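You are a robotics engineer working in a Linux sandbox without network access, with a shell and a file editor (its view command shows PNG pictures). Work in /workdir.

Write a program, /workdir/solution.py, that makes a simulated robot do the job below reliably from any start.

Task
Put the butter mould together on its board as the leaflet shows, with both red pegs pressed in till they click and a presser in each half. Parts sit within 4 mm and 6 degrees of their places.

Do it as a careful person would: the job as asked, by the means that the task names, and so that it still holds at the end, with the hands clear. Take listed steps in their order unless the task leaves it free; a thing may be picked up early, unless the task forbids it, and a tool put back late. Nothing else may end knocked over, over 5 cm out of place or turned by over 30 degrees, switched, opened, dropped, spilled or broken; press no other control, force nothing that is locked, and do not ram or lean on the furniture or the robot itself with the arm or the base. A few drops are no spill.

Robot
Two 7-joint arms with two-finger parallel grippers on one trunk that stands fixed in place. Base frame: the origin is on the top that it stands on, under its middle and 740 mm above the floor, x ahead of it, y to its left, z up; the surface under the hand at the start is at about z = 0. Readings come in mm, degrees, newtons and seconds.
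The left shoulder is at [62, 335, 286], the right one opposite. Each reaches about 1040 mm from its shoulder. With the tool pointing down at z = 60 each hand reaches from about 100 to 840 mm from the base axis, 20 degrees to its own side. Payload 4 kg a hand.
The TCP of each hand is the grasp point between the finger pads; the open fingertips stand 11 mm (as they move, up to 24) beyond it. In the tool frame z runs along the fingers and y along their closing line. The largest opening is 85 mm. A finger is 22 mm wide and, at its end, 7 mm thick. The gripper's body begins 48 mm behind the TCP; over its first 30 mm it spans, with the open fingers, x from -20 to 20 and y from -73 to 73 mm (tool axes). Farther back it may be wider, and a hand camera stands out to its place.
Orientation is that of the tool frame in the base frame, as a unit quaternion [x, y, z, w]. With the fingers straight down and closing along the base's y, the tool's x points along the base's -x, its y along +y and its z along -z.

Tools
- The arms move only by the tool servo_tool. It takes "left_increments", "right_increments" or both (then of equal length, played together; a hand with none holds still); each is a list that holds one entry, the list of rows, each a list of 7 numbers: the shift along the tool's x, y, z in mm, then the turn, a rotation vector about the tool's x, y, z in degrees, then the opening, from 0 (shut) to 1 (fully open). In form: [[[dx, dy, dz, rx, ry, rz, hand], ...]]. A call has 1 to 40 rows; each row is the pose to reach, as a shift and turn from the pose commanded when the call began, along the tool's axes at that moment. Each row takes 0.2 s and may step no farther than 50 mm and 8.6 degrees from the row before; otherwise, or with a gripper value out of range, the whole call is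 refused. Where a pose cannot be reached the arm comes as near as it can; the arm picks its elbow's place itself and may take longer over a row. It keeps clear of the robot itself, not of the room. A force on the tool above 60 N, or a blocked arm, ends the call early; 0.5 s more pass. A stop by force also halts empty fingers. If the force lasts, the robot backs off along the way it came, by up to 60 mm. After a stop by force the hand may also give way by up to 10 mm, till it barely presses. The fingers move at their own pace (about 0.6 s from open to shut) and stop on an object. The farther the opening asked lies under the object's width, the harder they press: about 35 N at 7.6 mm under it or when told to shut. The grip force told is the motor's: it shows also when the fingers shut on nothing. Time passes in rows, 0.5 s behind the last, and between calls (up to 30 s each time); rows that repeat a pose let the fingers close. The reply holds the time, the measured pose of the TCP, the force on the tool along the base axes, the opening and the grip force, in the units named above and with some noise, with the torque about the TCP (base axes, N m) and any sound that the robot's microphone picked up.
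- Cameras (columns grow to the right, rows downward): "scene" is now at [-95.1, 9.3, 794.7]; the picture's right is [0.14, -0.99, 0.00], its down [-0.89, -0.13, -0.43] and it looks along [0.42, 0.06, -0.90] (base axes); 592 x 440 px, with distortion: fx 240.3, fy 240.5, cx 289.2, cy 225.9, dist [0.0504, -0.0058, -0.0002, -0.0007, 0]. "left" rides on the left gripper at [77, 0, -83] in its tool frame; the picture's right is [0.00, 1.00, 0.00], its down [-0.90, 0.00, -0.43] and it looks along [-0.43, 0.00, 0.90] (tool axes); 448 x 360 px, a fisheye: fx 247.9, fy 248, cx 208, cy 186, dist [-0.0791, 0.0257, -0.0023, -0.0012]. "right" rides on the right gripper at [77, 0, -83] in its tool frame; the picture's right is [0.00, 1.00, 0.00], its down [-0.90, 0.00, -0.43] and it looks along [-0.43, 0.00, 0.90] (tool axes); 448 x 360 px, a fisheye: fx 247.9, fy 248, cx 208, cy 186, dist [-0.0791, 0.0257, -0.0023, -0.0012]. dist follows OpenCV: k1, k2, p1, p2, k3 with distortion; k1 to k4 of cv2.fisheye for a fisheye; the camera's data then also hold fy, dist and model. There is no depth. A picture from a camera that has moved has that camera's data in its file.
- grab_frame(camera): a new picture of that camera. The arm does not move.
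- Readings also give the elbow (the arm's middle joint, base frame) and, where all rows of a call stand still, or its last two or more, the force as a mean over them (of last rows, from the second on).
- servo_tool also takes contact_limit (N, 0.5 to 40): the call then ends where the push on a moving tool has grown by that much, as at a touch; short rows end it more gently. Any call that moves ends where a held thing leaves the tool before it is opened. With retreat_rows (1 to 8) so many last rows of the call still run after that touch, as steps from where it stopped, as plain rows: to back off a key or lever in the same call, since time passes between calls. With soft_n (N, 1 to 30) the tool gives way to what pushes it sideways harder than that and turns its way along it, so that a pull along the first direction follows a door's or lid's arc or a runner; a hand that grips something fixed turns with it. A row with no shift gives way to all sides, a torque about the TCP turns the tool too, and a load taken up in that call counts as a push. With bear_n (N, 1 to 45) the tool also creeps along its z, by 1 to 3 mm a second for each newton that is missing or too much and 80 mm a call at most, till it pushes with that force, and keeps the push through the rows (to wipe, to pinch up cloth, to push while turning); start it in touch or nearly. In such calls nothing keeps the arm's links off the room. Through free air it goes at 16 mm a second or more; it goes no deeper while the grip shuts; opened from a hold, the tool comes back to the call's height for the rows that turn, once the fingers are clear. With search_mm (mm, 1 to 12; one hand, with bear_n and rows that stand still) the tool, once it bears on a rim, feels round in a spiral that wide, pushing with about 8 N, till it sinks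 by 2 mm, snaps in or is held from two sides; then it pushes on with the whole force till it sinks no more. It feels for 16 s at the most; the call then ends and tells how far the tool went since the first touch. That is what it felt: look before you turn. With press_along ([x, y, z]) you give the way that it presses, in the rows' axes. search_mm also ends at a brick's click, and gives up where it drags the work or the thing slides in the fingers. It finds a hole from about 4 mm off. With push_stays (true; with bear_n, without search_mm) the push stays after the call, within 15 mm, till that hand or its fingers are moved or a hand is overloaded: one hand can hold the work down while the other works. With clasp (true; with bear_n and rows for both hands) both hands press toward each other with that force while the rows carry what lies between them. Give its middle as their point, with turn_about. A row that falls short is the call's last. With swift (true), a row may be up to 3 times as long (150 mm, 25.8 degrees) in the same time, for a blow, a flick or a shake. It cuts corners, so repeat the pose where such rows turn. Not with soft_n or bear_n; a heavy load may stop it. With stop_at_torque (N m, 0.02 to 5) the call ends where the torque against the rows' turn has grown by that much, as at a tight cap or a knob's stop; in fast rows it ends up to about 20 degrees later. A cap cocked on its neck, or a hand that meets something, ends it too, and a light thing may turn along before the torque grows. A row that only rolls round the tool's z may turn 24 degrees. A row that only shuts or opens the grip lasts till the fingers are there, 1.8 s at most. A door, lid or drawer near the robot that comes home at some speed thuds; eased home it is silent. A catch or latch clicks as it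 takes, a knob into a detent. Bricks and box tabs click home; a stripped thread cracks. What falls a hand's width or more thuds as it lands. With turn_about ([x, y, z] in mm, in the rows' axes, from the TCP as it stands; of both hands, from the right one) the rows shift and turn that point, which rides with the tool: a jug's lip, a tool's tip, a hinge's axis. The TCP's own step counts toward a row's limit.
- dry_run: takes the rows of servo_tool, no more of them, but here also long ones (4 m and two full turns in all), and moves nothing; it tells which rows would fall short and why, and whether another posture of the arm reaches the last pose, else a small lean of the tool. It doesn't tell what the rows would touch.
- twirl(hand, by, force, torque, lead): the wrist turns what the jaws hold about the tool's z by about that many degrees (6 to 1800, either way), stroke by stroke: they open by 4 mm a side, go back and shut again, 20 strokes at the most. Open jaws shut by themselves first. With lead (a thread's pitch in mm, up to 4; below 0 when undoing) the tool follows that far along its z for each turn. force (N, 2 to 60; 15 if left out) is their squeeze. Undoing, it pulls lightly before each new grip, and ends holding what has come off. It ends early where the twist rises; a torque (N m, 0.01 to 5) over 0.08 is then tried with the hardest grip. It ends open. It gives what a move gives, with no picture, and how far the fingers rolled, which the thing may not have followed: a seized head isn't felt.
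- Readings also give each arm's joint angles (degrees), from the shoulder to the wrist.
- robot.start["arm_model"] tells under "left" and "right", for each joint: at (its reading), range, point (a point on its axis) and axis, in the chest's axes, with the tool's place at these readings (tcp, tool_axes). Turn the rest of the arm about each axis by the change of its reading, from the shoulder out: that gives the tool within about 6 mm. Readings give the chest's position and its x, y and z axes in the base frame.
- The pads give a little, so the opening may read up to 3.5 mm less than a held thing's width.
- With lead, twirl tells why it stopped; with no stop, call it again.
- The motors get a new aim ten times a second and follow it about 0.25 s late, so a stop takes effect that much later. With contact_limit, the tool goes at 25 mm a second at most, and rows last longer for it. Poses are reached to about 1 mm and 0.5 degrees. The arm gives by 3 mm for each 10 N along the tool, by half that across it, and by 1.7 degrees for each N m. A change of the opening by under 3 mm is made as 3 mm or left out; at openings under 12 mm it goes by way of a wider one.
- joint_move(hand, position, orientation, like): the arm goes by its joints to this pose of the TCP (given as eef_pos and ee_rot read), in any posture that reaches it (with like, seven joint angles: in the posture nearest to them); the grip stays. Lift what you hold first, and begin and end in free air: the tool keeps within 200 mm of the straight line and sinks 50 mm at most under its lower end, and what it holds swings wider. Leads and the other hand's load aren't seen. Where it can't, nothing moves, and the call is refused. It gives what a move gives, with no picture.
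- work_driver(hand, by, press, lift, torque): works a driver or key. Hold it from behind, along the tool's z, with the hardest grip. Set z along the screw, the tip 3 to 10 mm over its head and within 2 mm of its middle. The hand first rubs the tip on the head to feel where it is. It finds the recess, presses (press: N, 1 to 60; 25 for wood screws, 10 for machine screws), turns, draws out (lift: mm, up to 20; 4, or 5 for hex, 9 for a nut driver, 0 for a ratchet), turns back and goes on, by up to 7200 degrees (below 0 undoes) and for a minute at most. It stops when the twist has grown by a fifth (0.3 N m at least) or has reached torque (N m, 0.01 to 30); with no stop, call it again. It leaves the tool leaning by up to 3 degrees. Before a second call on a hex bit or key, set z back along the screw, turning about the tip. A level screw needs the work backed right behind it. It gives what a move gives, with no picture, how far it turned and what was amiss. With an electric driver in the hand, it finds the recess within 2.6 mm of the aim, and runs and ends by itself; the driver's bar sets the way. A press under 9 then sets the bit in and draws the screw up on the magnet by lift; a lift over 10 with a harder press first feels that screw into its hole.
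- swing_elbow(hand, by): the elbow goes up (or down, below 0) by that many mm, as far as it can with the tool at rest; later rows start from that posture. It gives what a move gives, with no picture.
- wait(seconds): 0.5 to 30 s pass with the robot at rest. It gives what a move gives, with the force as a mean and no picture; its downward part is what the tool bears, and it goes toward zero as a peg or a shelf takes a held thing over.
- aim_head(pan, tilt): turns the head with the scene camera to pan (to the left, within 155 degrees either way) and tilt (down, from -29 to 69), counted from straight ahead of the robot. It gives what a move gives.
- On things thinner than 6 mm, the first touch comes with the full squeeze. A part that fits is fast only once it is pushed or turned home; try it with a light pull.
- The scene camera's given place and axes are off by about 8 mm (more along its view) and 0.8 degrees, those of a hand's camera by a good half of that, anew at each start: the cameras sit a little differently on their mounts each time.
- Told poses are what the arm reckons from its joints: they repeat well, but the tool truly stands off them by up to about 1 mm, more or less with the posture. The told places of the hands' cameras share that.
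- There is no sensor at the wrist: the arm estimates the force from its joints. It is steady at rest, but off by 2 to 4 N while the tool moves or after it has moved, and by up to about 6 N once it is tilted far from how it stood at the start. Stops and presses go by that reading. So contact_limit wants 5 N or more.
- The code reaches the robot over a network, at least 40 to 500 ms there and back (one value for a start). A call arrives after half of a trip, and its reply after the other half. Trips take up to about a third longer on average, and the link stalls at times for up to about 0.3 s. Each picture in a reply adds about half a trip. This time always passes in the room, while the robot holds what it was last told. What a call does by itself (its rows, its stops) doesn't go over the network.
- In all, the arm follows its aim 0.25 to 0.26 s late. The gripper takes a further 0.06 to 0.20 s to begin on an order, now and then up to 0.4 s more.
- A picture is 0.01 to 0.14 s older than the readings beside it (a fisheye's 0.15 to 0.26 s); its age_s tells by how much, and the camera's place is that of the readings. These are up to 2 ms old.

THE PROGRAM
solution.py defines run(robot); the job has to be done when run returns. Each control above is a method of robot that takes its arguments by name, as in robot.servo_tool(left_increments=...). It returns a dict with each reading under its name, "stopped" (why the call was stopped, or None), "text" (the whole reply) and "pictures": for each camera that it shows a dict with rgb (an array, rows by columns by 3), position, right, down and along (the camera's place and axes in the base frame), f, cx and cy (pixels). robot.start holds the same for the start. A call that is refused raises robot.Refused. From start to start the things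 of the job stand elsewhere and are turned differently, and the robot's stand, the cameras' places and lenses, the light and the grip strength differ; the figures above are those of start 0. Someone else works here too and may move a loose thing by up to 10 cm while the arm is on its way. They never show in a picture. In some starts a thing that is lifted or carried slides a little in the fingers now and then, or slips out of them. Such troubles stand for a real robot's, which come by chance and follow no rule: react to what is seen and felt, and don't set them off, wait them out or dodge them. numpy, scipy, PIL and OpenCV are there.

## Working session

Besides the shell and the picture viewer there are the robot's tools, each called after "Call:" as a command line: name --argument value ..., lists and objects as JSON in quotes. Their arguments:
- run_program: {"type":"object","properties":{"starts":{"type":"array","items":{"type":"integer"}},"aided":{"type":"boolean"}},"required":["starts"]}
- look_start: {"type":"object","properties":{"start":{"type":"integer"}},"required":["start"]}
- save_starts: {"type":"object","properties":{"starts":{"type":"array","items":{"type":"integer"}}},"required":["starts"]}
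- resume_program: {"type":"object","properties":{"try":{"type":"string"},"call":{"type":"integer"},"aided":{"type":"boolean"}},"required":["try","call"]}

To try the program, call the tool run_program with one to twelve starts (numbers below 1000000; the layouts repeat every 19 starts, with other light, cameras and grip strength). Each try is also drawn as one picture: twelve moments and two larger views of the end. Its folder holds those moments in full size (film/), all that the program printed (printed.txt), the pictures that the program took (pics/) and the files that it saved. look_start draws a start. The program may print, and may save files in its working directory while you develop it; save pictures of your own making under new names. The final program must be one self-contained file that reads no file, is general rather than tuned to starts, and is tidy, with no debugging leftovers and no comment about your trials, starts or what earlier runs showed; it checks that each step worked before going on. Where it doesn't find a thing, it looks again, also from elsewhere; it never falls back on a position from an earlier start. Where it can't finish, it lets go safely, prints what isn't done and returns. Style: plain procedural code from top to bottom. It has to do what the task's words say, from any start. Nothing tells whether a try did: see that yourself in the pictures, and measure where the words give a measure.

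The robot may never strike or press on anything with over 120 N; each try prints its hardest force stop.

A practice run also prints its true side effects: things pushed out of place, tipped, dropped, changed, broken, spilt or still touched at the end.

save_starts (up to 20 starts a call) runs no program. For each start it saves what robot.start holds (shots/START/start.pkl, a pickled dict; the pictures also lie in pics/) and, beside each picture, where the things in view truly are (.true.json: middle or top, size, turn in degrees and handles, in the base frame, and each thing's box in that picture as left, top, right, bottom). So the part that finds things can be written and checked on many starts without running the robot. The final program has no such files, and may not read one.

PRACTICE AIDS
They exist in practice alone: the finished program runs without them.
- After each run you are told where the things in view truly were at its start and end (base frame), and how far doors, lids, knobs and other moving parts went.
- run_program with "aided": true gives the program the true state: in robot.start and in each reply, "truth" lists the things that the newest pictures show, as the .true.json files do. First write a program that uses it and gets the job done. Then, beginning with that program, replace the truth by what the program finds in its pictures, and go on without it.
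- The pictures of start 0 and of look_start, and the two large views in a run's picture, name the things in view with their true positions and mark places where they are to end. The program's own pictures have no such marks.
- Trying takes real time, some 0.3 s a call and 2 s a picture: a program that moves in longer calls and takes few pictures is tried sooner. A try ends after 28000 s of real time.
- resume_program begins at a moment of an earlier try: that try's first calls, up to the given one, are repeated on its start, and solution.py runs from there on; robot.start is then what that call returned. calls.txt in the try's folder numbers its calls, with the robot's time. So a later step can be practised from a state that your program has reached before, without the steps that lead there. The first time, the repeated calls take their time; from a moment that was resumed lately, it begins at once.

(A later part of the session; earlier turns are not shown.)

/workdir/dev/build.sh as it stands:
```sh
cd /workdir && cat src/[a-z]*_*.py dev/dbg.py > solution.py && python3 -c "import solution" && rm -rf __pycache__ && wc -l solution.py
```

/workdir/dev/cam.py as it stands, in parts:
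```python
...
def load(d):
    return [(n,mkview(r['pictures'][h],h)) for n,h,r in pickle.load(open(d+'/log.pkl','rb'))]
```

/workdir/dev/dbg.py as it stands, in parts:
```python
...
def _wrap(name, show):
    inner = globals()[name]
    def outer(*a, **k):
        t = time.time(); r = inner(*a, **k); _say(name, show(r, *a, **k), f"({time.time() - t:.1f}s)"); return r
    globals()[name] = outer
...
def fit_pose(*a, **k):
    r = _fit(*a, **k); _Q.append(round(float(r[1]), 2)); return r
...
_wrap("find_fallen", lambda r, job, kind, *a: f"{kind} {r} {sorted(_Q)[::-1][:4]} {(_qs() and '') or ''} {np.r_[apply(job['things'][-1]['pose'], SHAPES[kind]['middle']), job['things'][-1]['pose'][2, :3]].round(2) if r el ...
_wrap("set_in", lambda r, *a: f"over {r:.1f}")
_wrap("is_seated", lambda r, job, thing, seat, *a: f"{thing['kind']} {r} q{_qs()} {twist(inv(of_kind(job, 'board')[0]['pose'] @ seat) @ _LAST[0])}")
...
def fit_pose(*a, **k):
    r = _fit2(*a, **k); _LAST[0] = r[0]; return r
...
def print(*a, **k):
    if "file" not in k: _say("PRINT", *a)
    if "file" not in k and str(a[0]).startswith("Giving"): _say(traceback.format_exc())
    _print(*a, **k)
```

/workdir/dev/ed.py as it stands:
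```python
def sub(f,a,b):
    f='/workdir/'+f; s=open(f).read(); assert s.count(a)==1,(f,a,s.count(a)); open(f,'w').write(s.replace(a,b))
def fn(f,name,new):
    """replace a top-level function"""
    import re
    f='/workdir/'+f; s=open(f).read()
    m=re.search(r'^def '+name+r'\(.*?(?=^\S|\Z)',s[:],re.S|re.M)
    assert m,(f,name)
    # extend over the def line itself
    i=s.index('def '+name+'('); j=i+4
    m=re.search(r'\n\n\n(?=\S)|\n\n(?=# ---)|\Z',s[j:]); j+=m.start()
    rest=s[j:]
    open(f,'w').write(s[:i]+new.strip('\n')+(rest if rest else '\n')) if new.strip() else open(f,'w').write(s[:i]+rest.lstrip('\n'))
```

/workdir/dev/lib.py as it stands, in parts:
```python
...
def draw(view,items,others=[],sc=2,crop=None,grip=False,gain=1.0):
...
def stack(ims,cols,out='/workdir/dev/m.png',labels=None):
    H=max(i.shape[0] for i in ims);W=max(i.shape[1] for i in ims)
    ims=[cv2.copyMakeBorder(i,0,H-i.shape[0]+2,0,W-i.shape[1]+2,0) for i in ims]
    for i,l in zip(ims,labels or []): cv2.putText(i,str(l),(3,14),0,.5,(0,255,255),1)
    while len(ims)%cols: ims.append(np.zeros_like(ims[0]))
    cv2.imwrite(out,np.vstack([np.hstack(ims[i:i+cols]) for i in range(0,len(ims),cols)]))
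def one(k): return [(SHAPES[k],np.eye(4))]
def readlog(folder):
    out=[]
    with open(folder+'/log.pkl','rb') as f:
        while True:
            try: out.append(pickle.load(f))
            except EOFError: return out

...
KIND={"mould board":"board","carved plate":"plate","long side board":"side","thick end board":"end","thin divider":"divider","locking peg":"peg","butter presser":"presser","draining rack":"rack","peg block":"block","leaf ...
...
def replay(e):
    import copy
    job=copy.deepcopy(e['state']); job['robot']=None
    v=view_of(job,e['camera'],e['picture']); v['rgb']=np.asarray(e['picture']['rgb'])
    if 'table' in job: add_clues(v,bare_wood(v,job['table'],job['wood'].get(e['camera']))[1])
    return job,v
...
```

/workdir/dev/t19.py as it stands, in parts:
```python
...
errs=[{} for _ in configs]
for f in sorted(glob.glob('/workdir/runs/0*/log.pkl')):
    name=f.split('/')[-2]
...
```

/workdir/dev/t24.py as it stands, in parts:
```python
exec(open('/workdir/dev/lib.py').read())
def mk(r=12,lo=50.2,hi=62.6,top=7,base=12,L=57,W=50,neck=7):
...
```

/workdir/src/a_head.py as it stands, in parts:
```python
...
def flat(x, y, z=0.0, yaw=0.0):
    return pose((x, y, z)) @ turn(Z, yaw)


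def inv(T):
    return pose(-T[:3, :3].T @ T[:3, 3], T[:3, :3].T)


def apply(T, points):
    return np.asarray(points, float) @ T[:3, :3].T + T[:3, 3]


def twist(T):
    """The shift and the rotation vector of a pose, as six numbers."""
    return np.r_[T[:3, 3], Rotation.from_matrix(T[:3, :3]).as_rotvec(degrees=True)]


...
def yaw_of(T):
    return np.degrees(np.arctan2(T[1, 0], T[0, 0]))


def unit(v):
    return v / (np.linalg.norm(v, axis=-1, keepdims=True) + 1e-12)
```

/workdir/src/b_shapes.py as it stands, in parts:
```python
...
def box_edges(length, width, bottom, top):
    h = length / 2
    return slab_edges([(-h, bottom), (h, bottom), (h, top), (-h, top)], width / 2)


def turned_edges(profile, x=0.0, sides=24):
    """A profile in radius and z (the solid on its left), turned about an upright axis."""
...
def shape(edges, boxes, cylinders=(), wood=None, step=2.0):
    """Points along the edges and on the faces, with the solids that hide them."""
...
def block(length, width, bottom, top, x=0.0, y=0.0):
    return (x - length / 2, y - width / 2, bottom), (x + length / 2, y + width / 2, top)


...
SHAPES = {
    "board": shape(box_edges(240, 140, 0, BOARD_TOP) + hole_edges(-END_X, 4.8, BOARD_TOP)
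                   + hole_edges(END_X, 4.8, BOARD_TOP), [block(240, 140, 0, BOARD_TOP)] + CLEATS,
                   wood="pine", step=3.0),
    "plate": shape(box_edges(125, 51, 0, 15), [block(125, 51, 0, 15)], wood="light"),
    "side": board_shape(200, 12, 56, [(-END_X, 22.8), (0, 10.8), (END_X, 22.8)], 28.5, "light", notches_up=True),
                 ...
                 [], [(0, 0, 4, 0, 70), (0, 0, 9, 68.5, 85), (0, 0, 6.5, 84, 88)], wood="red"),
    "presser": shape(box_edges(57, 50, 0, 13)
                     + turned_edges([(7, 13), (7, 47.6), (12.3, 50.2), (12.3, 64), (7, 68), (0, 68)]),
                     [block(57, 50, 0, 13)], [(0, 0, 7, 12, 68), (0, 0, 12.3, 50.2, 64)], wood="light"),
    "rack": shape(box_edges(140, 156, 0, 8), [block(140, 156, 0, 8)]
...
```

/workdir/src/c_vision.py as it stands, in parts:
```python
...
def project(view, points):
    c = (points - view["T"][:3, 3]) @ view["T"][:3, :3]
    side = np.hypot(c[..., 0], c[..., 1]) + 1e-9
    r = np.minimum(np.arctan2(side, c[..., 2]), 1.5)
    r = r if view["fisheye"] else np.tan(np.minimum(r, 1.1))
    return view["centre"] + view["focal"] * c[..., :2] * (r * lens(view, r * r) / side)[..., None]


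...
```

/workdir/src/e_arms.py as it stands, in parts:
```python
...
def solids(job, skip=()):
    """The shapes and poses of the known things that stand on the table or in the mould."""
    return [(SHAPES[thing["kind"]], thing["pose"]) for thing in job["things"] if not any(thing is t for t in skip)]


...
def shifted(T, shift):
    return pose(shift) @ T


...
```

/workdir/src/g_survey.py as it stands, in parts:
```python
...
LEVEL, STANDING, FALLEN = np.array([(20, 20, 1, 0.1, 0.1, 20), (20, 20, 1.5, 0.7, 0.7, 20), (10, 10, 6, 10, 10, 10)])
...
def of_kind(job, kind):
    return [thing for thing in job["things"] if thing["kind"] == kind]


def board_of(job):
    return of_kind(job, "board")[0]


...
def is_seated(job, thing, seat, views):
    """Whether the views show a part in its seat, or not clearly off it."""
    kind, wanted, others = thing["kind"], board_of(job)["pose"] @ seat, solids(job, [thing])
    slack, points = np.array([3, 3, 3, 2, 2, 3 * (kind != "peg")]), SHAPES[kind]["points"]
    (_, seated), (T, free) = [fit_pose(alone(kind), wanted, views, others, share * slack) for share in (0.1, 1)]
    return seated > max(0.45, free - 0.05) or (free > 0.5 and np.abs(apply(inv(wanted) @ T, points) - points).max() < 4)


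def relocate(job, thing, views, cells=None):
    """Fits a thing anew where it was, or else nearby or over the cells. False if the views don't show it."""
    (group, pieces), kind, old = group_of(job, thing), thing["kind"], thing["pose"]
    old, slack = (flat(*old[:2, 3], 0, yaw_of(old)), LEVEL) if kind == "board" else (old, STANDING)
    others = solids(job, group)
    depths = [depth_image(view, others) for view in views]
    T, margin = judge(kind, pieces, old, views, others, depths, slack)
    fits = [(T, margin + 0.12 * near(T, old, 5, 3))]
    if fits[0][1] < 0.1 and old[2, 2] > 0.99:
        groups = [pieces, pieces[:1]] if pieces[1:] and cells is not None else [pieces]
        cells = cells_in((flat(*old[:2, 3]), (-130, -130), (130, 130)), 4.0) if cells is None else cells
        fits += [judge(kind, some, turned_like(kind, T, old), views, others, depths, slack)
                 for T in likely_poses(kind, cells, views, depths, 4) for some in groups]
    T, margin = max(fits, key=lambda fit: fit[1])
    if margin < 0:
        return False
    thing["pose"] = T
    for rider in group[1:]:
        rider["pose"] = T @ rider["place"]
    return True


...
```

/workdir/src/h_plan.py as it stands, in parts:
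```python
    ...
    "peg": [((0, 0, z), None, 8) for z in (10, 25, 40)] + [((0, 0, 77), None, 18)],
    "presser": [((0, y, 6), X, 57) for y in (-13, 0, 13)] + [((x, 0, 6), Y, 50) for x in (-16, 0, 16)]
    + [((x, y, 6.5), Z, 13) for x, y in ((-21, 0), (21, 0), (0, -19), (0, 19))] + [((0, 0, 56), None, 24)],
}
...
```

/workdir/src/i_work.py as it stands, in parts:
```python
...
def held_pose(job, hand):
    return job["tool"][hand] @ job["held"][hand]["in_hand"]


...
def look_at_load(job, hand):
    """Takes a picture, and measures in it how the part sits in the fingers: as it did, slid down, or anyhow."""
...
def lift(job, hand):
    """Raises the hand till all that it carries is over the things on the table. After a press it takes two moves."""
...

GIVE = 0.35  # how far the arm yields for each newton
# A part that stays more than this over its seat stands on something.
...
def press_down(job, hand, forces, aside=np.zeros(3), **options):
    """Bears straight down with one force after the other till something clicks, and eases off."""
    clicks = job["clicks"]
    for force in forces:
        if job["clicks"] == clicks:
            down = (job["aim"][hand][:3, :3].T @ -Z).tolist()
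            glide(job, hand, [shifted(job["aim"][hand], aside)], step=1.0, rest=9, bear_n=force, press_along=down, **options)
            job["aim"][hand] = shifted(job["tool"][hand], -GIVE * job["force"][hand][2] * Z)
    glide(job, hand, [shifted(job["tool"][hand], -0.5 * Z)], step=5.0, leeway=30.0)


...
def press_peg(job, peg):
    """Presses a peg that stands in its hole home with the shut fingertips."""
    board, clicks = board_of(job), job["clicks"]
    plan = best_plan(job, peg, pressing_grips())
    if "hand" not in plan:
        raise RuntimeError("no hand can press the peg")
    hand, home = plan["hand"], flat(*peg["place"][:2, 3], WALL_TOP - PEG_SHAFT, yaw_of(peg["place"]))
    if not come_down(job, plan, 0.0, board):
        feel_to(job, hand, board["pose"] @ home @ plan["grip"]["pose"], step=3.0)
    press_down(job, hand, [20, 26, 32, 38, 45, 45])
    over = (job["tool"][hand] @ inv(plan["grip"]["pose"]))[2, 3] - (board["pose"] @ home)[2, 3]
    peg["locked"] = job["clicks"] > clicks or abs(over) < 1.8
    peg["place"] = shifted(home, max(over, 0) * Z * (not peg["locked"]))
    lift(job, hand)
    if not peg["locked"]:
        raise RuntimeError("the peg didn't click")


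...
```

```bash
cd /workdir && cat > /tmp/e5.py <<'EOF'
exec(open('/workdir/dev/ed.py').read())
sub('src/i_work.py','GIVE = 0.35  # how far the arm yields for each newton','GIVE = 0.24  # a little less than the arm yields for each newton, so that easing off never pulls')
sub('src/i_work.py','''[shifted(job["tool"][hand], -0.5 * Z)], step=5.0, leeway''','''[job["tool"][hand]], step=5.0, leeway''')
sub('src/i_work.py','''    peg["locked"] = job["clicks"] > clicks or abs(over) < 1.8
    peg["place"] = shifted(home, max(over, 0) * Z * (not peg["locked"]))
    lift(job, hand)
    if not peg["locked"]:
        raise RuntimeError("the peg didn't click")
''','''    if job["clicks"] == clicks and abs(over) > 2.5:
        job["doubted"].append(peg)
        raise RuntimeError("the peg didn't click")
    peg.update(place=home, pose=board["pose"] @ home, locked=True)
    lift(job, hand)
''')
sub('dev/dbg.py','''_wrap("set_in"''','''_wrap("press_down", lambda r, job, hand, *a, **k: f"eased: z {job['tool'][hand][2, 3]:.1f} F {job['force'][hand]}")
_wrap("set_in"''')
EOF
python3 /tmp/e5.py; sh dev/build.sh
```

```text
1994 solution.py
```

Call:
run_program --starts '[3,5,6,7]' --aided true

```text
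start 3: the program ran to its end; ended at 754 s after 407 calls; force stops 0; side effects: none; picture: runs/020_start3/film.png
truly, at the start (base frame, mm): mould board middle [226.0, 210.0, 14.0], turned -101.0 degrees; carved plate middle [394.0, 27.0, 8.0], turned 48.0 degrees; long side board middle [260.0, -229.0, 36.0], turned -59.0 degrees; thick end board middle [410.0, 247.0, 28.0], turned -20.0 degrees; butter presser middle [416.0, -229.0, 34.0], turned -12.0 degrees; long side board middle [305.0, -202.0, 36.0], turned -59.0 degrees; thick end board middle [249.0, 455.0, 28.0], turned -175.0 degrees; butter presser middle [215.0, -419.0, 34.0], turned -81.0 degrees; thin divider middle [216.0, -256.0, 28.0], turned -59.0 degrees; locking peg middle [281.0, -403.0, 50.0], turned -92.0 degrees; locking peg middle [331.0, -404.0, 50.0], turned -92.0 degrees; leaflet middle [581.0, 21.0, 133.0], turned -91.0 degrees; cream crock middle [570.0, -470.0, 59.0], turned -90.0 degrees; peg block middle [306.0, -404.0, 23.0], turned -92.0 degrees; draining rack middle [260.0, -229.0, 10.0], turned -59.0 degrees; butter crock middle [570.0, 370.0, 59.0], turned -90.0 degrees
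truly, at the end (base frame, mm): mould board middle [226.0, 210.0, 14.0], turned -101.0 degrees; carved plate middle [226.0, 211.0, 28.0], turned 78.0 degrees; long side board middle [194.0, 217.0, 48.0], turned 79.0 degrees; thick end board middle [211.0, 137.0, 48.0], turned -11.0 degrees; butter presser middle [218.0, 176.0, 69.0], turned 79.0 degrees; long side board middle [258.0, 204.0, 48.0], turned 79.0 degrees; thick end board middle [241.0, 284.0, 48.0], turned 169.0 degrees; butter presser middle [232.0, 245.0, 69.0], turned -102.0 degrees; thin divider middle [226.0, 210.0, 55.0], turned 169.0 degrees; locking peg middle [241.0, 284.0, 53.0], turned -43.0 degrees; locking peg middle [211.0, 137.0, 53.0], turned -28.0 degrees; draining rack middle [261.0, -229.0, 10.0], turned -59.0 degrees; leaflet middle [581.0, 21.0, 133.0], turned -91.0 degrees
Trouble: the right arm didn't get there (stopped in row 6 (right hand): the held thing left the tool; the commanded pose is now the measured one).
Trouble: the left arm didn't get there (stopped in row 5 (left hand): the held thing left the tool; the commanded pose is now the measured one).
The mould is together.

start 5: the program ran to its end; ended at 728 s after 358 calls; force stops 0; side effects: none; picture: runs/020_start5/film.png
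truly, at the start (base frame, mm): mould board middle [252.0, -68.0, 14.0], turned -40.0 degrees; carved plate middle [485.0, -276.0, 8.0], turned 86.0 degrees; long side board middle [264.0, -345.0, 36.0], turned -53.0 degrees; thick end board middle [389.0, 234.0, 28.0], turned 5.0 degrees; butter presser middle [423.0, -571.0, 34.0], turned 37.0 degrees; long side board middle [306.0, -313.0, 36.0], turned -53.0 degrees; thick end board middle [132.0, 170.0, 28.0], turned 135.0 degrees; butter presser middle [262.0, -704.0, 34.0], turned 112.0 degrees; thin divider middle [223.0, -376.0, 28.0], turned -53.0 degrees; locking peg middle [280.0, -501.0, 50.0], turned -85.0 degrees; locking peg middle [330.0, -497.0, 50.0], turned -85.0 degrees; leaflet middle [635.0, -117.0, 133.0], turned -91.0 degrees; peg block middle [305.0, -499.0, 23.0], turned -85.0 degrees; draining rack middle [264.0, -345.0, 10.0], turned -53.0 degrees; cream crock middle [620.0, -620.0, 59.0], turned -90.0 degrees; butter crock middle [620.0, 220.0, 59.0], turned -90.0 degrees
truly, at the end (base frame, mm): mould board middle [252.0, -68.0, 14.0], turned -40.0 degrees; long side board middle [230.0, -92.0, 48.0], turned -40.0 degrees; thick end board middle [194.0, -19.0, 48.0], turned 50.0 degrees; butter presser middle [278.0, -90.0, 69.0], turned 140.0 degrees; long side board middle [272.0, -43.0, 48.0], turned -40.0 degrees; thick end board middle [309.0, -116.0, 48.0], turned -130.0 degrees; butter presser middle [225.0, -46.0, 69.0], turned -41.0 degrees; thin divider middle [251.0, -68.0, 55.0], turned 50.0 degrees; locking peg middle [195.0, -19.0, 53.0], turned 26.0 degrees; locking peg middle [309.0, -117.0, 53.0], turned 6.0 degrees; draining rack middle [264.0, -346.0, 10.0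], turned -53.0 degrees; butter crock middle [620.0, 220.0, 59.0], turned -90.0 degrees
Trouble: the right arm didn't get there (stopped in row 14 (right hand): the held thing left the tool; the commanded pose is now the measured one).
The mould is together.

start 6: the program ran to its end; ended at 866 s after 426 calls; force stops 0; side effects: none; picture: runs/020_start6/film.png
truly, at the start (base frame, mm): mould board middle [222.0, 225.0, 14.0], turned -91.0 degrees; carved plate middle [203.0, 23.0, 8.0], turned -35.0 degrees; long side board middle [236.0, -182.0, 36.0], turned -73.0 degrees; thick end board middle [377.0, 329.0, 28.0], turned -6.0 degrees; butter presser middle [287.0, -441.0, 34.0], turned -118.0 degrees; long side board middle [286.0, -167.0, 36.0], turned -73.0 degrees; thick end board middle [323.0, 489.0, 28.0], turned 124.0 degrees; butter presser middle [381.0, -252.0, 34.0], turned -3.0 degrees; thin divider middle [186.0, -197.0, 28.0], turned -73.0 degrees; locking peg middle [143.0, -358.0, 50.0], turned -95.0 degrees; locking peg middle [193.0, -363.0, 50.0], turned -95.0 degrees; leaflet middle [581.0, -84.0, 133.0], turned -93.0 degrees; cream crock middle [570.0, -420.0, 59.0], turned -90.0 degrees; draining rack middle [236.0, -182.0, 10.0], turned -73.0 degrees; butter crock middle [570.0, 420.0, 59.0], turned -90.0 degrees; peg block middle [168.0, -361.0, 23.0], turned -95.0 degrees
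truly, at the end (base frame, mm): mould board middle [222.0, 225.0, 14.0], turned -91.0 degrees; long side board middle [190.0, 226.0, 48.0], turned 88.0 degrees; thick end board middle [220.0, 150.0, 48.0], turned -2.0 degrees; butter presser middle [223.0, 261.0, 69.0], turned 88.0 degrees; long side board middle [254.0, 224.0, 48.0], turned -91.0 degrees; thick end board middle [224.0, 301.0, 48.0], turned 178.0 degrees; butter presser middle [221.0, 191.0, 69.0], turned 89.0 degrees; thin divider middle [223.0, 225.0, 55.0], turned -1.0 degrees; locking peg middle [224.0, 300.0, 53.0], turned -105.0 degrees; locking peg middle [221.0, 150.0, 53.0], turned -163.0 degrees; draining rack middle [236.0, -182.0, 10.0], turned -73.0 degrees; peg block middle [168.0, -360.0, 23.0], turned -95.0 degrees; leaflet middle [581.0, -84.0, 133.0], turned -93.0 degrees
Trouble: the right arm didn't get there (stopped in row 7 (right hand): the held thing left the tool; the commanded pose is now the measured one).
Trouble: the presser has been moved.
Trouble: the right arm didn't get there (stopped in row 9 (right hand): the held thing left the tool; the commanded pose is now the measured one).
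Trouble: the presser isn't where it was.
The mould is together.

start 7: the program ran to its end; ended at 599 s after 330 calls; force stops 0; side effects: none; picture: runs/020_start7/film.png
truly, at the start (base frame, mm): mould board middle [222.0, 1.0, 14.0], turned -75.0 degrees; carved plate middle [391.0, 0.0, 8.0], turned 118.0 degrees; long side board middle [320.0, -304.0, 36.0], turned -59.0 degrees; thick end board middle [307.0, 192.0, 28.0], turned -145.0 degrees; butter presser middle [231.0, -616.0, 34.0], turned -89.0 degrees; long side board middle [365.0, -277.0, 36.0], turned -59.0 degrees; thick end board middle [319.0, 315.0, 28.0], turned 75.0 degrees; butter presser middle [422.0, -476.0, 34.0], turned 65.0 degrees; thin divider middle [275.0, -330.0, 28.0], turned -59.0 degrees; locking peg middle [201.0, -493.0, 50.0], turned -65.0 degrees; locking peg middle [246.0, -472.0, 50.0], turned -65.0 degrees; cream crock middle [570.0, -570.0, 59.0], turned -90.0 degrees; leaflet middle [601.0, -166.0, 133.0], turned -92.0 degrees; draining rack middle [320.0, -304.0, 10.0], turned -59.0 degrees; peg block middle [223.0, -483.0, 23.0], turned -65.0 degrees; butter crock middle [570.0, 270.0, 59.0], turned -90.0 degrees
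truly, at the end (base frame, mm): mould board middle [221.0, 1.0, 14.0], turned -75.0 degrees; long side board middle [191.0, -8.0, 48.0], turned -75.0 degrees; thick end board middle [241.0, -72.0, 48.0], turned -165.0 degrees; butter presser middle [213.0, 35.0, 69.0], turned 105.0 degrees; long side board middle [253.0, 9.0, 48.0], turned -75.0 degrees; thick end board middle [202.0, 73.0, 48.0], turned -165.0 degrees; butter presser middle [231.0, -33.0, 69.0], turned 105.0 degrees; thin divider middle [222.0, 0.0, 55.0], turned 15.0 degrees; locking peg middle [202.0, 73.0, 53.0], turned 36.0 degrees; locking peg middle [241.0, -72.0, 53.0], turned 4.0 degrees; draining rack middle [319.0, -305.0, 10.0], turned -59.0 degrees; peg block middle [223.0, -483.0, 23.0], turned -65.0 degrees; leaflet middle [601.0, -166.0, 133.0], turned -92.0 degrees; cream crock middle [570.0, -570.0, 59.0], turned -90.0 degrees
The mould is together.
```

```bash
cd /workdir; ls runs/020_start3; cat runs/020_start3/printed.txt | cut -c1-100; cat > dev/brief.sh <<'EOF'
# brief.sh runprefix: what went wrong and how it was handled
for d in /workdir/runs/$1*; do echo "== $(basename $d)  over: $(grep set_in $d/trace.txt | awk '{printf "%s ", $4}')"
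grep -E "PRINT|DROP|is_seated.*False|relocate.*False|search_mm|thud|find_fallen|fallen_plan|meeting|Error|${2:-zzzz}" $d/trace.txt | grep -v "PRINT.*left the tool" | sed 's/servo_tool //; s/; the commanded.*//; s/stopped in row \([0-9]*\) ([a-z]* hand): the held thing left the tool/slip r\1/' | cut -c1-${3:-150}; done
EOF
sh dev/brief.sh 020 "left the tool|snap|eased"
```

```text
calls.txt
film
film.png
log.pkl
pics
printed.txt
solution.py
trace.txt
Trouble: the right arm didn't get there (stopped in row 6 (right hand): the held thing left the tool
Trouble: the left arm didn't get there (stopped in row 5 (left hand): the held thing left the tool; 
The mould is together.
== 020_start3  over: -0.7 0.4 1.5 2.8 0.3 -0.7 -1.4 0.6 0.4 -0.9 
[55] right {} STOP: slip r6; pos [394.7  26.6 140. ] F [-3.8 -2.2  0.4] w 0.0 []
[74] find_fallen plate True [0.95, 0.95, 0.95, 0.95]  [396.5  24.2   6.7   0.   -0.    1. ]  (8.6s)
[97] press_down eased: z 50.1 F [-2.3 -1.6  8. ] (7.4s)
[140] left {} STOP: slip r5;  pos [ 249.8 -208.5  143.2] F [ 0.4 -1.6  0.2] w 0.0 []
[159] find_fallen side True [0.88, 0.86, 0.86, 0.86]  [ 258.8 -227.6   35.5    0.     0.     1. ]  (9.6s)
[182] press_down eased: z 78.2 F [-2.3 -4.2  4.3] (8.1s)
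[184] press_down eased: z 73.7 F [-0.1 -3.5  4. ] (9.0s)
[212] press_down eased: z 74.6 F [-2.7 -4.1  7. ] (10.2s)
[297] press_down eased: z 134.9 F [-1.3 -3.   6.2] (6.8s)
[299] right {'bear_n': 25} STOP:  pos [211.3 136.6 101.7] F [-1.9 -6.4 19.8] w 17.6 ['heard: snap']
[300] press_down eased: z 101.6 F [-1.5 -4.1 12.1] (13.0s)
[333] press_down eased: z 127.8 F [-4.3 -3.2  6.2] (7.3s)
[334] right {'bear_n': 20} STOP:  pos [243.9 283.6 105. ] F [-3.3 -8.2 14.1] w 17.9 ['heard: snap']
[335] press_down eased: z 105.0 F [-2.7 -4.9  9.8] (7.4s)
[407] PRINT The mould is together.
== 020_start5  over: -0.2 0.4 0.6 0.5 1.0 -1.2 -3.2 -2.4 0.9 1.8 
[88] press_down eased: z 71.4 F [-0.8  1.6  6.9] (9.1s)
[90] press_down eased: z 69.8 F [1.5 0.4 3.1] (9.5s)
[218] press_down eased: z 126.4 F [-0.6  0.1  4.4] (8.6s)
[220] right {'bear_n': 25} STOP:  pos [ 309.2 -115.2   99.9] F [-1.7 -3.3 25.1] w 17.2 ['heard: snap']
[221] press_down eased: z 99.9 F [ 0.8 -1.   9.1] (15.4s)
[247] press_down eased: z 134.3 F [-0.4 -0.1  6.5] (7.7s)
[249] right {'bear_n': 25} STOP:  pos [194.9 -18.9  99.9] F [-0.3 -2.4 22.9] w 17.6 ['heard: snap']
[250] press_down eased: z 99.9 F [ 0.7  0.3 10.2] (15.3s)
[269] right {} STOP: slip r14 pos [ 448.2 -324.9  203.9] F [-0.6  1.2 -0.4] w 0.0 ['heard: thud']
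[285] find_fallen presser True [0.91, 0.89, 0.88, 0.88]  [ 474.9 -315.2   34.5    0.     0.     1. ]  (8.5s)
[333] press_down eased: z 106.5 F [0.1 1.4 3.5] (7.8s)
[358] PRINT The mould is together.
== 020_start6  over: 0.4 -0.3 1.5 0.2 -0.4 -0.7 -2.9 -3.9 0.5 0.4 
[79] right {} STOP: slip r7; pos [ 279.3 -149.7  179.8] F [ 0.4 -1.5  0. ] w 0.0 []
[95] find_fallen side True [0.89, 0.88, 0.88, 0.88]  [ 283.5 -159.3   36.2    0.     0.     1. ]  (10.9s)
[140] press_down eased: z 75.9 F [-0.6 -4.2  7.7] (8.6s)
[142] press_down eased: z 75.7 F [-0.1  0.2  4.8] (9.4s)
[144] press_down eased: z 75.5 F [ 0.9 -5.6  5.8] (8.1s)
[242] press_down eased: z 128.2 F [-1.2  1.   2.2] (7.4s)
[244] left {'bear_n': 25} STOP:  pos [227.7 150.1 102.3] F [ 0.   2.7 26. ] w 17.5 ['heard: snap']
[245] press_down eased: z 102.3 F [0.8 2.1 9.2] (13.8s)
[273] press_down eased: z 130.0 F [-2.4 -3.1  7.8] (7.7s)
[275] right {'bear_n': 25} STOP:  pos [230.1 297.9 101.7] F [-2.7 -9.  23. ] w 17.5 ['heard: snap']
[276] press_down eased: z 101.7 F [-2.4 -6.  15.9] (15.7s)
[310] PRINT Trouble: the presser has been moved.
[326] right {} STOP: slip r9; pos [352.7 125.5 206.2] F [ 1.  -0.4  0.5] w 0.0 ['heard: thud']
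[346] find_fallen presser True [0.81, 0.81, 0.81, 0.81]  [432.1 128.4  19.8   0.9  -0.   -0.3]  (9.7s)
[346] fallen_plan presser left tilt 0 cost 58 w50 at [24.3  0.   3.1] (6.7s)
[349] relocate presser False [404.8 111.6  31.   31.4 109.3] q[0.6] (0.1s)
[349] PRINT Trouble: the presser isn't where it was.
[365] find_fallen presser True [0.82, 0.81, 0.8, 0.8]  [431.9 128.8  20.4  -0.9   0.   -0.3]  (8.9s)
[365] fallen_plan presser left tilt 0 cost 58 w50 at [-24.4   0.    3.2] (6.1s)
[376] meeting [409.8  24.  159.3 -90.3  56.5] left at [-24.7   0.4   3.1] z [ 0.  -0.8 -0.6] right at [ 0.   0.  70.8] z [-0.   0.8 -0.6] (0.0s)
[426] PRINT The mould is together.
== 020_start7  over: 0.5 0.2 0.3 0.4 -0.1 -0.5 -0.4 -0.6 1.1 1.2 
[225] press_down eased: z 127.9 F [-2.2  0.3  6.6] (9.1s)
[227] right {'bear_n': 25} STOP:  pos [243.6 -68.8 103.8] F [-3.7 -1.4 24. ] w 17.6 ['heard: snap']
[228] press_down eased: z 103.8 F [-2.5  0.3 11.7] (18.9s)
[256] press_down eased: z 135.3 F [-2.  -0.2  6. ] (6.8s)
[258] right {'bear_n': 25} STOP:  pos [204.6  76.4 103.1] F [-1.5 -3.5 18.4] w 17.6 ['heard: snap']
[259] press_down eased: z 103.1 F [-0.9 -1.6  9.9] (13.1s)
[330] PRINT The mould is together.
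```

```bash
cd /workdir && grep -E "^\[(349|368|371|376)\]" runs/020_start6/trace.txt | cut -c1-150; cat > dev/t25.py <<'EOF'
exec(open('/workdir/dev/lib.py').read())
def entries(folder,calls):
    with open(folder+'/log.pkl','rb') as f:
        while True:
            try: e=pickle.load(f)
            except EOFError: return
            if e['call'] in calls: yield e
ims=[]
for e in entries('/workdir/runs/020_start6',(349,368,371)):
    job,v=replay(e); th=[t for t in of_kind(job,'presser') if 'place' not in t and t['pose'][2,2]<.9][0]
    print([t for t in e['truth'] if 'presser' in t['name']])
    for sl in (STANDING,np.array([10,10,2,3,3,10]),FALLEN):
        T,q=fit_pose(one('presser'),th['pose'],[v],solids(job,[th]),sl); print(e['call'],round(q,2),twist(inv(th['pose'])@T),apply(T,SHAPES['presser']['middle']))
    im=draw(v,[(one('presser'),T)],sc=3,gain=1.15); u=(project(v,apply(T,(0,0,34)))*3).astype(int); ims.append(cv2.copyMakeBorder(im,260,260,260,260,0)[u[1]:u[1]+520,u[0]:u[0]+520])
stack(ims,3)
EOF
python3 dev/t25.py; sed -n '/^def entries/,/yield e/p' dev/t25.py >> dev/lib.py
```

```text
[349] pic 90 left take/come_down/look
[349] relocate presser False [404.8 111.6  31.   31.4 109.3] q[0.6] (0.1s)
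[349] PRINT Trouble: the presser isn't where it was.
[368] pic 95 left take/come_down/look
[368] relocate presser True [ 403.9  111.6   31.1 -148.7  108.4] q[0.69] (0.1s)
[371] pic 96 left take/come_down/look
[371] relocate presser True [ 404.6  111.4   30.9 -147.6  108.2] q[0.69] (0.1s)
[376] pic 97 left outer/look_at_load/look
[376] look_at_load w50.4 [  10.7    0.6  -22.4    0.7 -108.3    0.1] q[0.67, 0.67, 0.7] (0.9s)
[376] meeting [409.8  24.  159.3 -90.3  56.5] left at [-24.7   0.4   3.1] z [ 0.  -0.8 -0.6] right at [ 0.   0.  70.8] z [-0.   0.8 -0.6] (0.0s)
[{'name': 'butter presser', 'centre': [431.0, 129.0, 21.0], 'size': [57.0, 50.0, 68.0], 'yaw': -148.0, 'tilt': 108, 'foot_top_z': [-17.0, 58.0]}, {'name': 'butter presser', 'centre': [221.0, 191.0, 69.0], 'size': [57.0, 50.0, 68.0], 'yaw': 89.0, 'tilt': 0, 'foot_top_z': [35.0, 103.0]}]
349 0.6 [ 0.11  0.43  0.35  0.91 -0.18 -0.45] [432.28 128.7   19.68]
349 0.79 [ 1.16  0.54 -0.15  1.05 -1.23 -1.04] [432.   128.49  20.25]
349 0.78 [ 4.01  0.6  -0.86  1.08 -2.52 -1.44] [432.03 128.43  22.45]
[{'name': 'butter presser', 'centre': [431.0, 129.0, 21.0], 'size': [57.0, 50.0, 68.0], 'yaw': -148.0, 'tilt': 108, 'foot_top_z': [-17.0, 58.0]}, {'name': 'butter presser', 'centre': [221.0, 191.0, 69.0], 'size': [57.0, 50.0, 68.0], 'yaw': 89.0, 'tilt': 0, 'foot_top_z': [35.0, 103.0]}]
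368 0.69 [ 0.19  0.48 -0.51  0.34  0.09  0.15] [431.29 128.7   20.36]
368 0.7 [-0.18  0.45 -0.89  0.24  0.88  0.2 ] [430.94 128.53  20.38]
368 0.72 [-1.42  0.34 -1.48  0.04  2.32  0.09] [430.54 128.29  20.93]
[{'name': 'butter presser', 'centre': [431.0, 129.0, 21.0], 'size': [57.0, 50.0, 68.0], 'yaw': -148.0, 'tilt': 108, 'foot_top_z': [-17.0, 58.0]}, {'name': 'butter presser', 'centre': [221.0, 191.0, 69.0], 'size': [57.0, 50.0, 68.0], 'yaw': 89.0, 'tilt': 0, 'foot_top_z': [35.0, 103.0]}]
371 0.69 [ 0.07 -0.45  0.49  0.   -0.13 -0.34] [431.93 128.57  20.21]
371 0.69 [ 0.09 -0.48  0.5  -0.02 -0.18 -0.91] [431.94 128.57  20.21]
371 0.69 [ 0.13 -0.48  0.49 -0.03 -0.19 -0.98] [431.93 128.56  20.18]
```

View /workdir/dev/m.png

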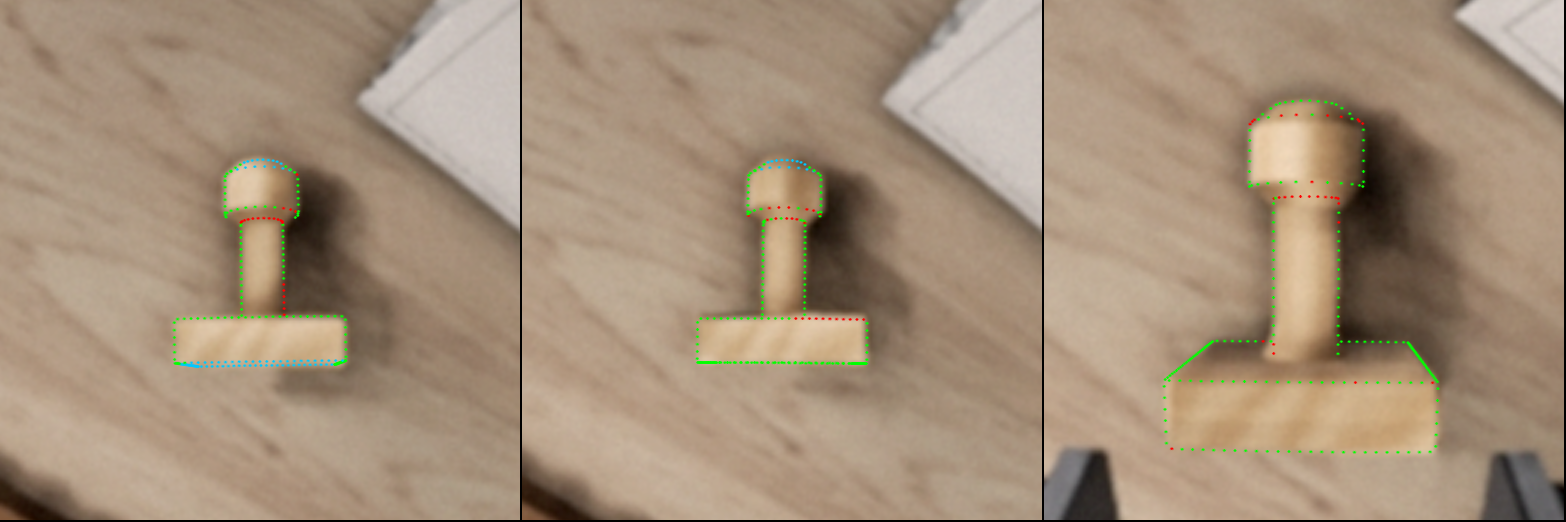

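```bash
cd /workdir && cat > /tmp/e6.py <<'EOF'
exec(open('/workdir/dev/ed.py').read())
sub('src/b_shapes.py','''shape(box_edges(57, 50, 0, 13)
                     + turned_edges([(7, 13), (7, 47.6), (12.3, 50.2), (12.3, 64), (7, 68), (0, 68)]),
                     [block(57, 50, 0, 13)], [(0, 0, 7, 12, 68), (0, 0, 12.3, 50.2, 64)], wood="light"),''',
'''shape(box_edges(57, 50, 0, 14)
                     + turned_edges([(7, 14), (7, 45.5), (12.2, 50.3), (12.2, 63.2), (7, 68), (0, 68)]),
                     [block(57, 50, 0, 14)], [(0, 0, 7, 13, 68), (0, 0, 12.2, 50.3, 63.2)], wood="light"),''')
sub('src/h_plan.py','''[((0, y, 6), X, 57) for y in (-13, 0, 13)] + [((x, 0, 6), Y, 50)''','''[((0, y, 7), X, 57) for y in (-13, 0, 13)] + [((x, 0, 7), Y, 50)''')
sub('src/h_plan.py','[((x, y, 6.5), Z, 13) for x, y','[((x, y, 7), Z, 14) for x, y')
sub('src/g_survey.py','''    old, slack = (flat(*old[:2, 3], 0, yaw_of(old)), LEVEL) if kind == "board" else (old, STANDING)
    others = solids(job, group)
''','''    others, slack = solids(job, group), STANDING if old[2, 2] > 0.99 else 0.3 * FALLEN
    if kind == "board":
        old, slack = flat(*old[:2, 3], 0, yaw_of(old)), LEVEL
''')
EOF
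python3 /tmp/e6.py; cat > dev/t26.py <<'EOF'
exec(open('/workdir/dev/lib.py').read())
# error of the held part against the board, at the last picture before it is set in (tool axes of the level part)
def stream(folder):
    with open(folder+'/log.pkl','rb') as f:
        while True:
            try: yield pickle.load(f)
            except EOFError: return
rows={}
for run in sorted(glob.glob('/workdir/runs/0*')):
    if run.split('/')[-1][:3] not in sys.argv[1].split(','): continue
    last=None
    for e in stream(run):
        if last is not None and 'fill' in e['stack'][-2:] and 'look_at_load' in last['stack']:
            job,v=replay(last); h=last['camera']; look=lambda job,hand: v; kind=job['held'][h]['kind']
            look_at_load(job,h); board=board_of(job); relocate(job,board,[v])
            T=held_pose(job,h); c=apply(T,SHAPES[kind]['middle'])
            tr=[t for t in last['truth'] if KIND[t['name']]==kind]; tb=[t for t in last['truth'] if KIND[t['name']]=='board']
            if tr and tb:
                t=min(tr,key=lambda t:np.linalg.norm(c-t['centre'])); tool=job['tool'][h]
                ax=unit(np.cross(tool[:3,1],Z)); ax*=np.sign(ax@tool[:3,0]); R=np.column_stack([ax,np.cross(Z,ax),Z])
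                dh=(c-t['centre'])@R; db=(board['pose'][:3,3]-np.r_[tb[0]['centre'][:2],0])@R
                rows.setdefault(kind,[]).append(np.r_[dh,db,dh-db]); 
                if kind in sys.argv[2:]: print(run[-10:],h,kind,dh.round(1),db.round(1),(dh-db).round(1),round(np.degrees(np.arccos(-tool[2,2]))))
        last=e
for k,d in rows.items(): d=np.array(d); print(k,len(d),'held',d.mean(0)[:3],d.std(0)[:3],'board',d.mean(0)[3:6],d.std(0)[3:6],'rel',d.mean(0)[6:],d.std(0)[6:])
EOF
python3 dev/t26.py 018,020 side
```

```text
018_start0 right side [-0.2 -1.3  1.2] [ 0.4 -0.9  0.9] [-0.7 -0.4  0.3] 0
018_start0 right side [ 0.1 -0.3  1.8] [ 0.7 -0.9  1.6] [-0.6  0.6  0.2] 7
018_start1 left side [-0.6 -1.   0.5] [-0.4 -0.6 -0.1] [-0.2 -0.4  0.6] 14
018_start1 left side [-1.3 -0.3 -0. ] [-0.2 -0.9  0.1] [-1.1  0.7 -0.1] 14
018_start3 right side [-0.5 -0.4  0.1] [-0.6 -0.4 -0.2] [0.1 0.  0.3] 1
018_start3 left side [-0.9 -1.4  0.5] [-0.7 -1.   0.2] [-0.2 -0.4  0.3] 27
018_start4 left side [-0.3 -0.3  1.5] [ 0.3 -0.1  0.3] [-0.6 -0.2  1.3] 3
018_start4 right side [-0.6 -0.6 -0.2] [-0.  -0.8 -0.5] [-0.6  0.2  0.2] 14
020_start3 right side [-0.8 -0.3 -0.5] [-0.2 -0.7 -0.5] [-0.6  0.4 -0.1] 0
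020_start3 left side [-0.6 -1.   2.6] [-2.1 -1.4 -0.2] [1.5 0.3 2.8] 27
020_start5 left side [0.  0.4 0. ] [ 0.2 -0.3  0.9] [-0.2  0.7 -0.9] 1
020_start5 left side [-0.4 -0.7  0.6] [-1.2 -1.   0. ] [0.8 0.3 0.6] 14
020_start6 right side [-0.1 -0.2  0.2] [-0.4  0.3  0.4] [ 0.3 -0.5 -0.2] 0
020_start6 right side [0.3 0.  3.6] [-0.2 -0.5  0.1] [0.5 0.5 3.6] 14
020_start7 right side [-0.5  0.3 -0.7] [-0.1 -0.5 -0.5] [-0.4  0.8 -0.2] 0
020_start7 left side [-1.2  0.1  0.1] [-0.2 -0.4  0.3] [-1.   0.5 -0.2] 1
plate 8 held [-0.31 -0.41 -0.04] [0.6  0.36 0.7 ] board [-0.28 -0.53  0.1 ] [0.32 0.35 0.52] rel [-0.03  0.12 -0.13] [0.61 0.27 0.37]
side 16 held [-0.48 -0.42  0.7 ] [0.43 0.52 1.14] board [-0.29 -0.62  0.17] [0.65 0.4  0.55] rel [-0.19  0.2   0.53] [0.66 0.44 1.11]
end 16 held [-0.18 -0.49  0.09] [0.43 0.35 0.78] board [-0.05 -0.46 -0.11] [0.54 0.61 0.56] rel [-0.14 -0.03  0.19] [0.6  0.6  0.69]
divider 8 held [-0.6  -0.68 -0.3 ] [0.54 0.55 0.7 ] board [-0.17 -0.69  0.17] [0.49 0.43 0.59] rel [-0.43  0.01 -0.47] [0.51 0.67 0.44]
peg 13 held [-0.11 -0.16  0.4 ] [0.47 0.6  0.91] board [ 0.01 -0.22 -0.42] [0.53 0.46 0.48] rel [-0.12  0.06  0.82] [0.59 0.63 0.8 ]
presser 16 held [ 0.07 -0.32  0.54] [0.65 0.52 0.89] board [-0.29 -0.11 -0.28] [0.58 0.47 0.65] rel [ 0.36 -0.2   0.82] [0.72 0.53 1.08]
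```

```bash
cd /workdir && rm -f runs/018*/log.pkl; rm -rf runs/01[89]*/pics runs/020*/pics; sh dev/build.sh; df -h /workdir | tail -1
```

```text
1995 solution.py
/dev/vda        252G  2.2G   79G   3% /
```

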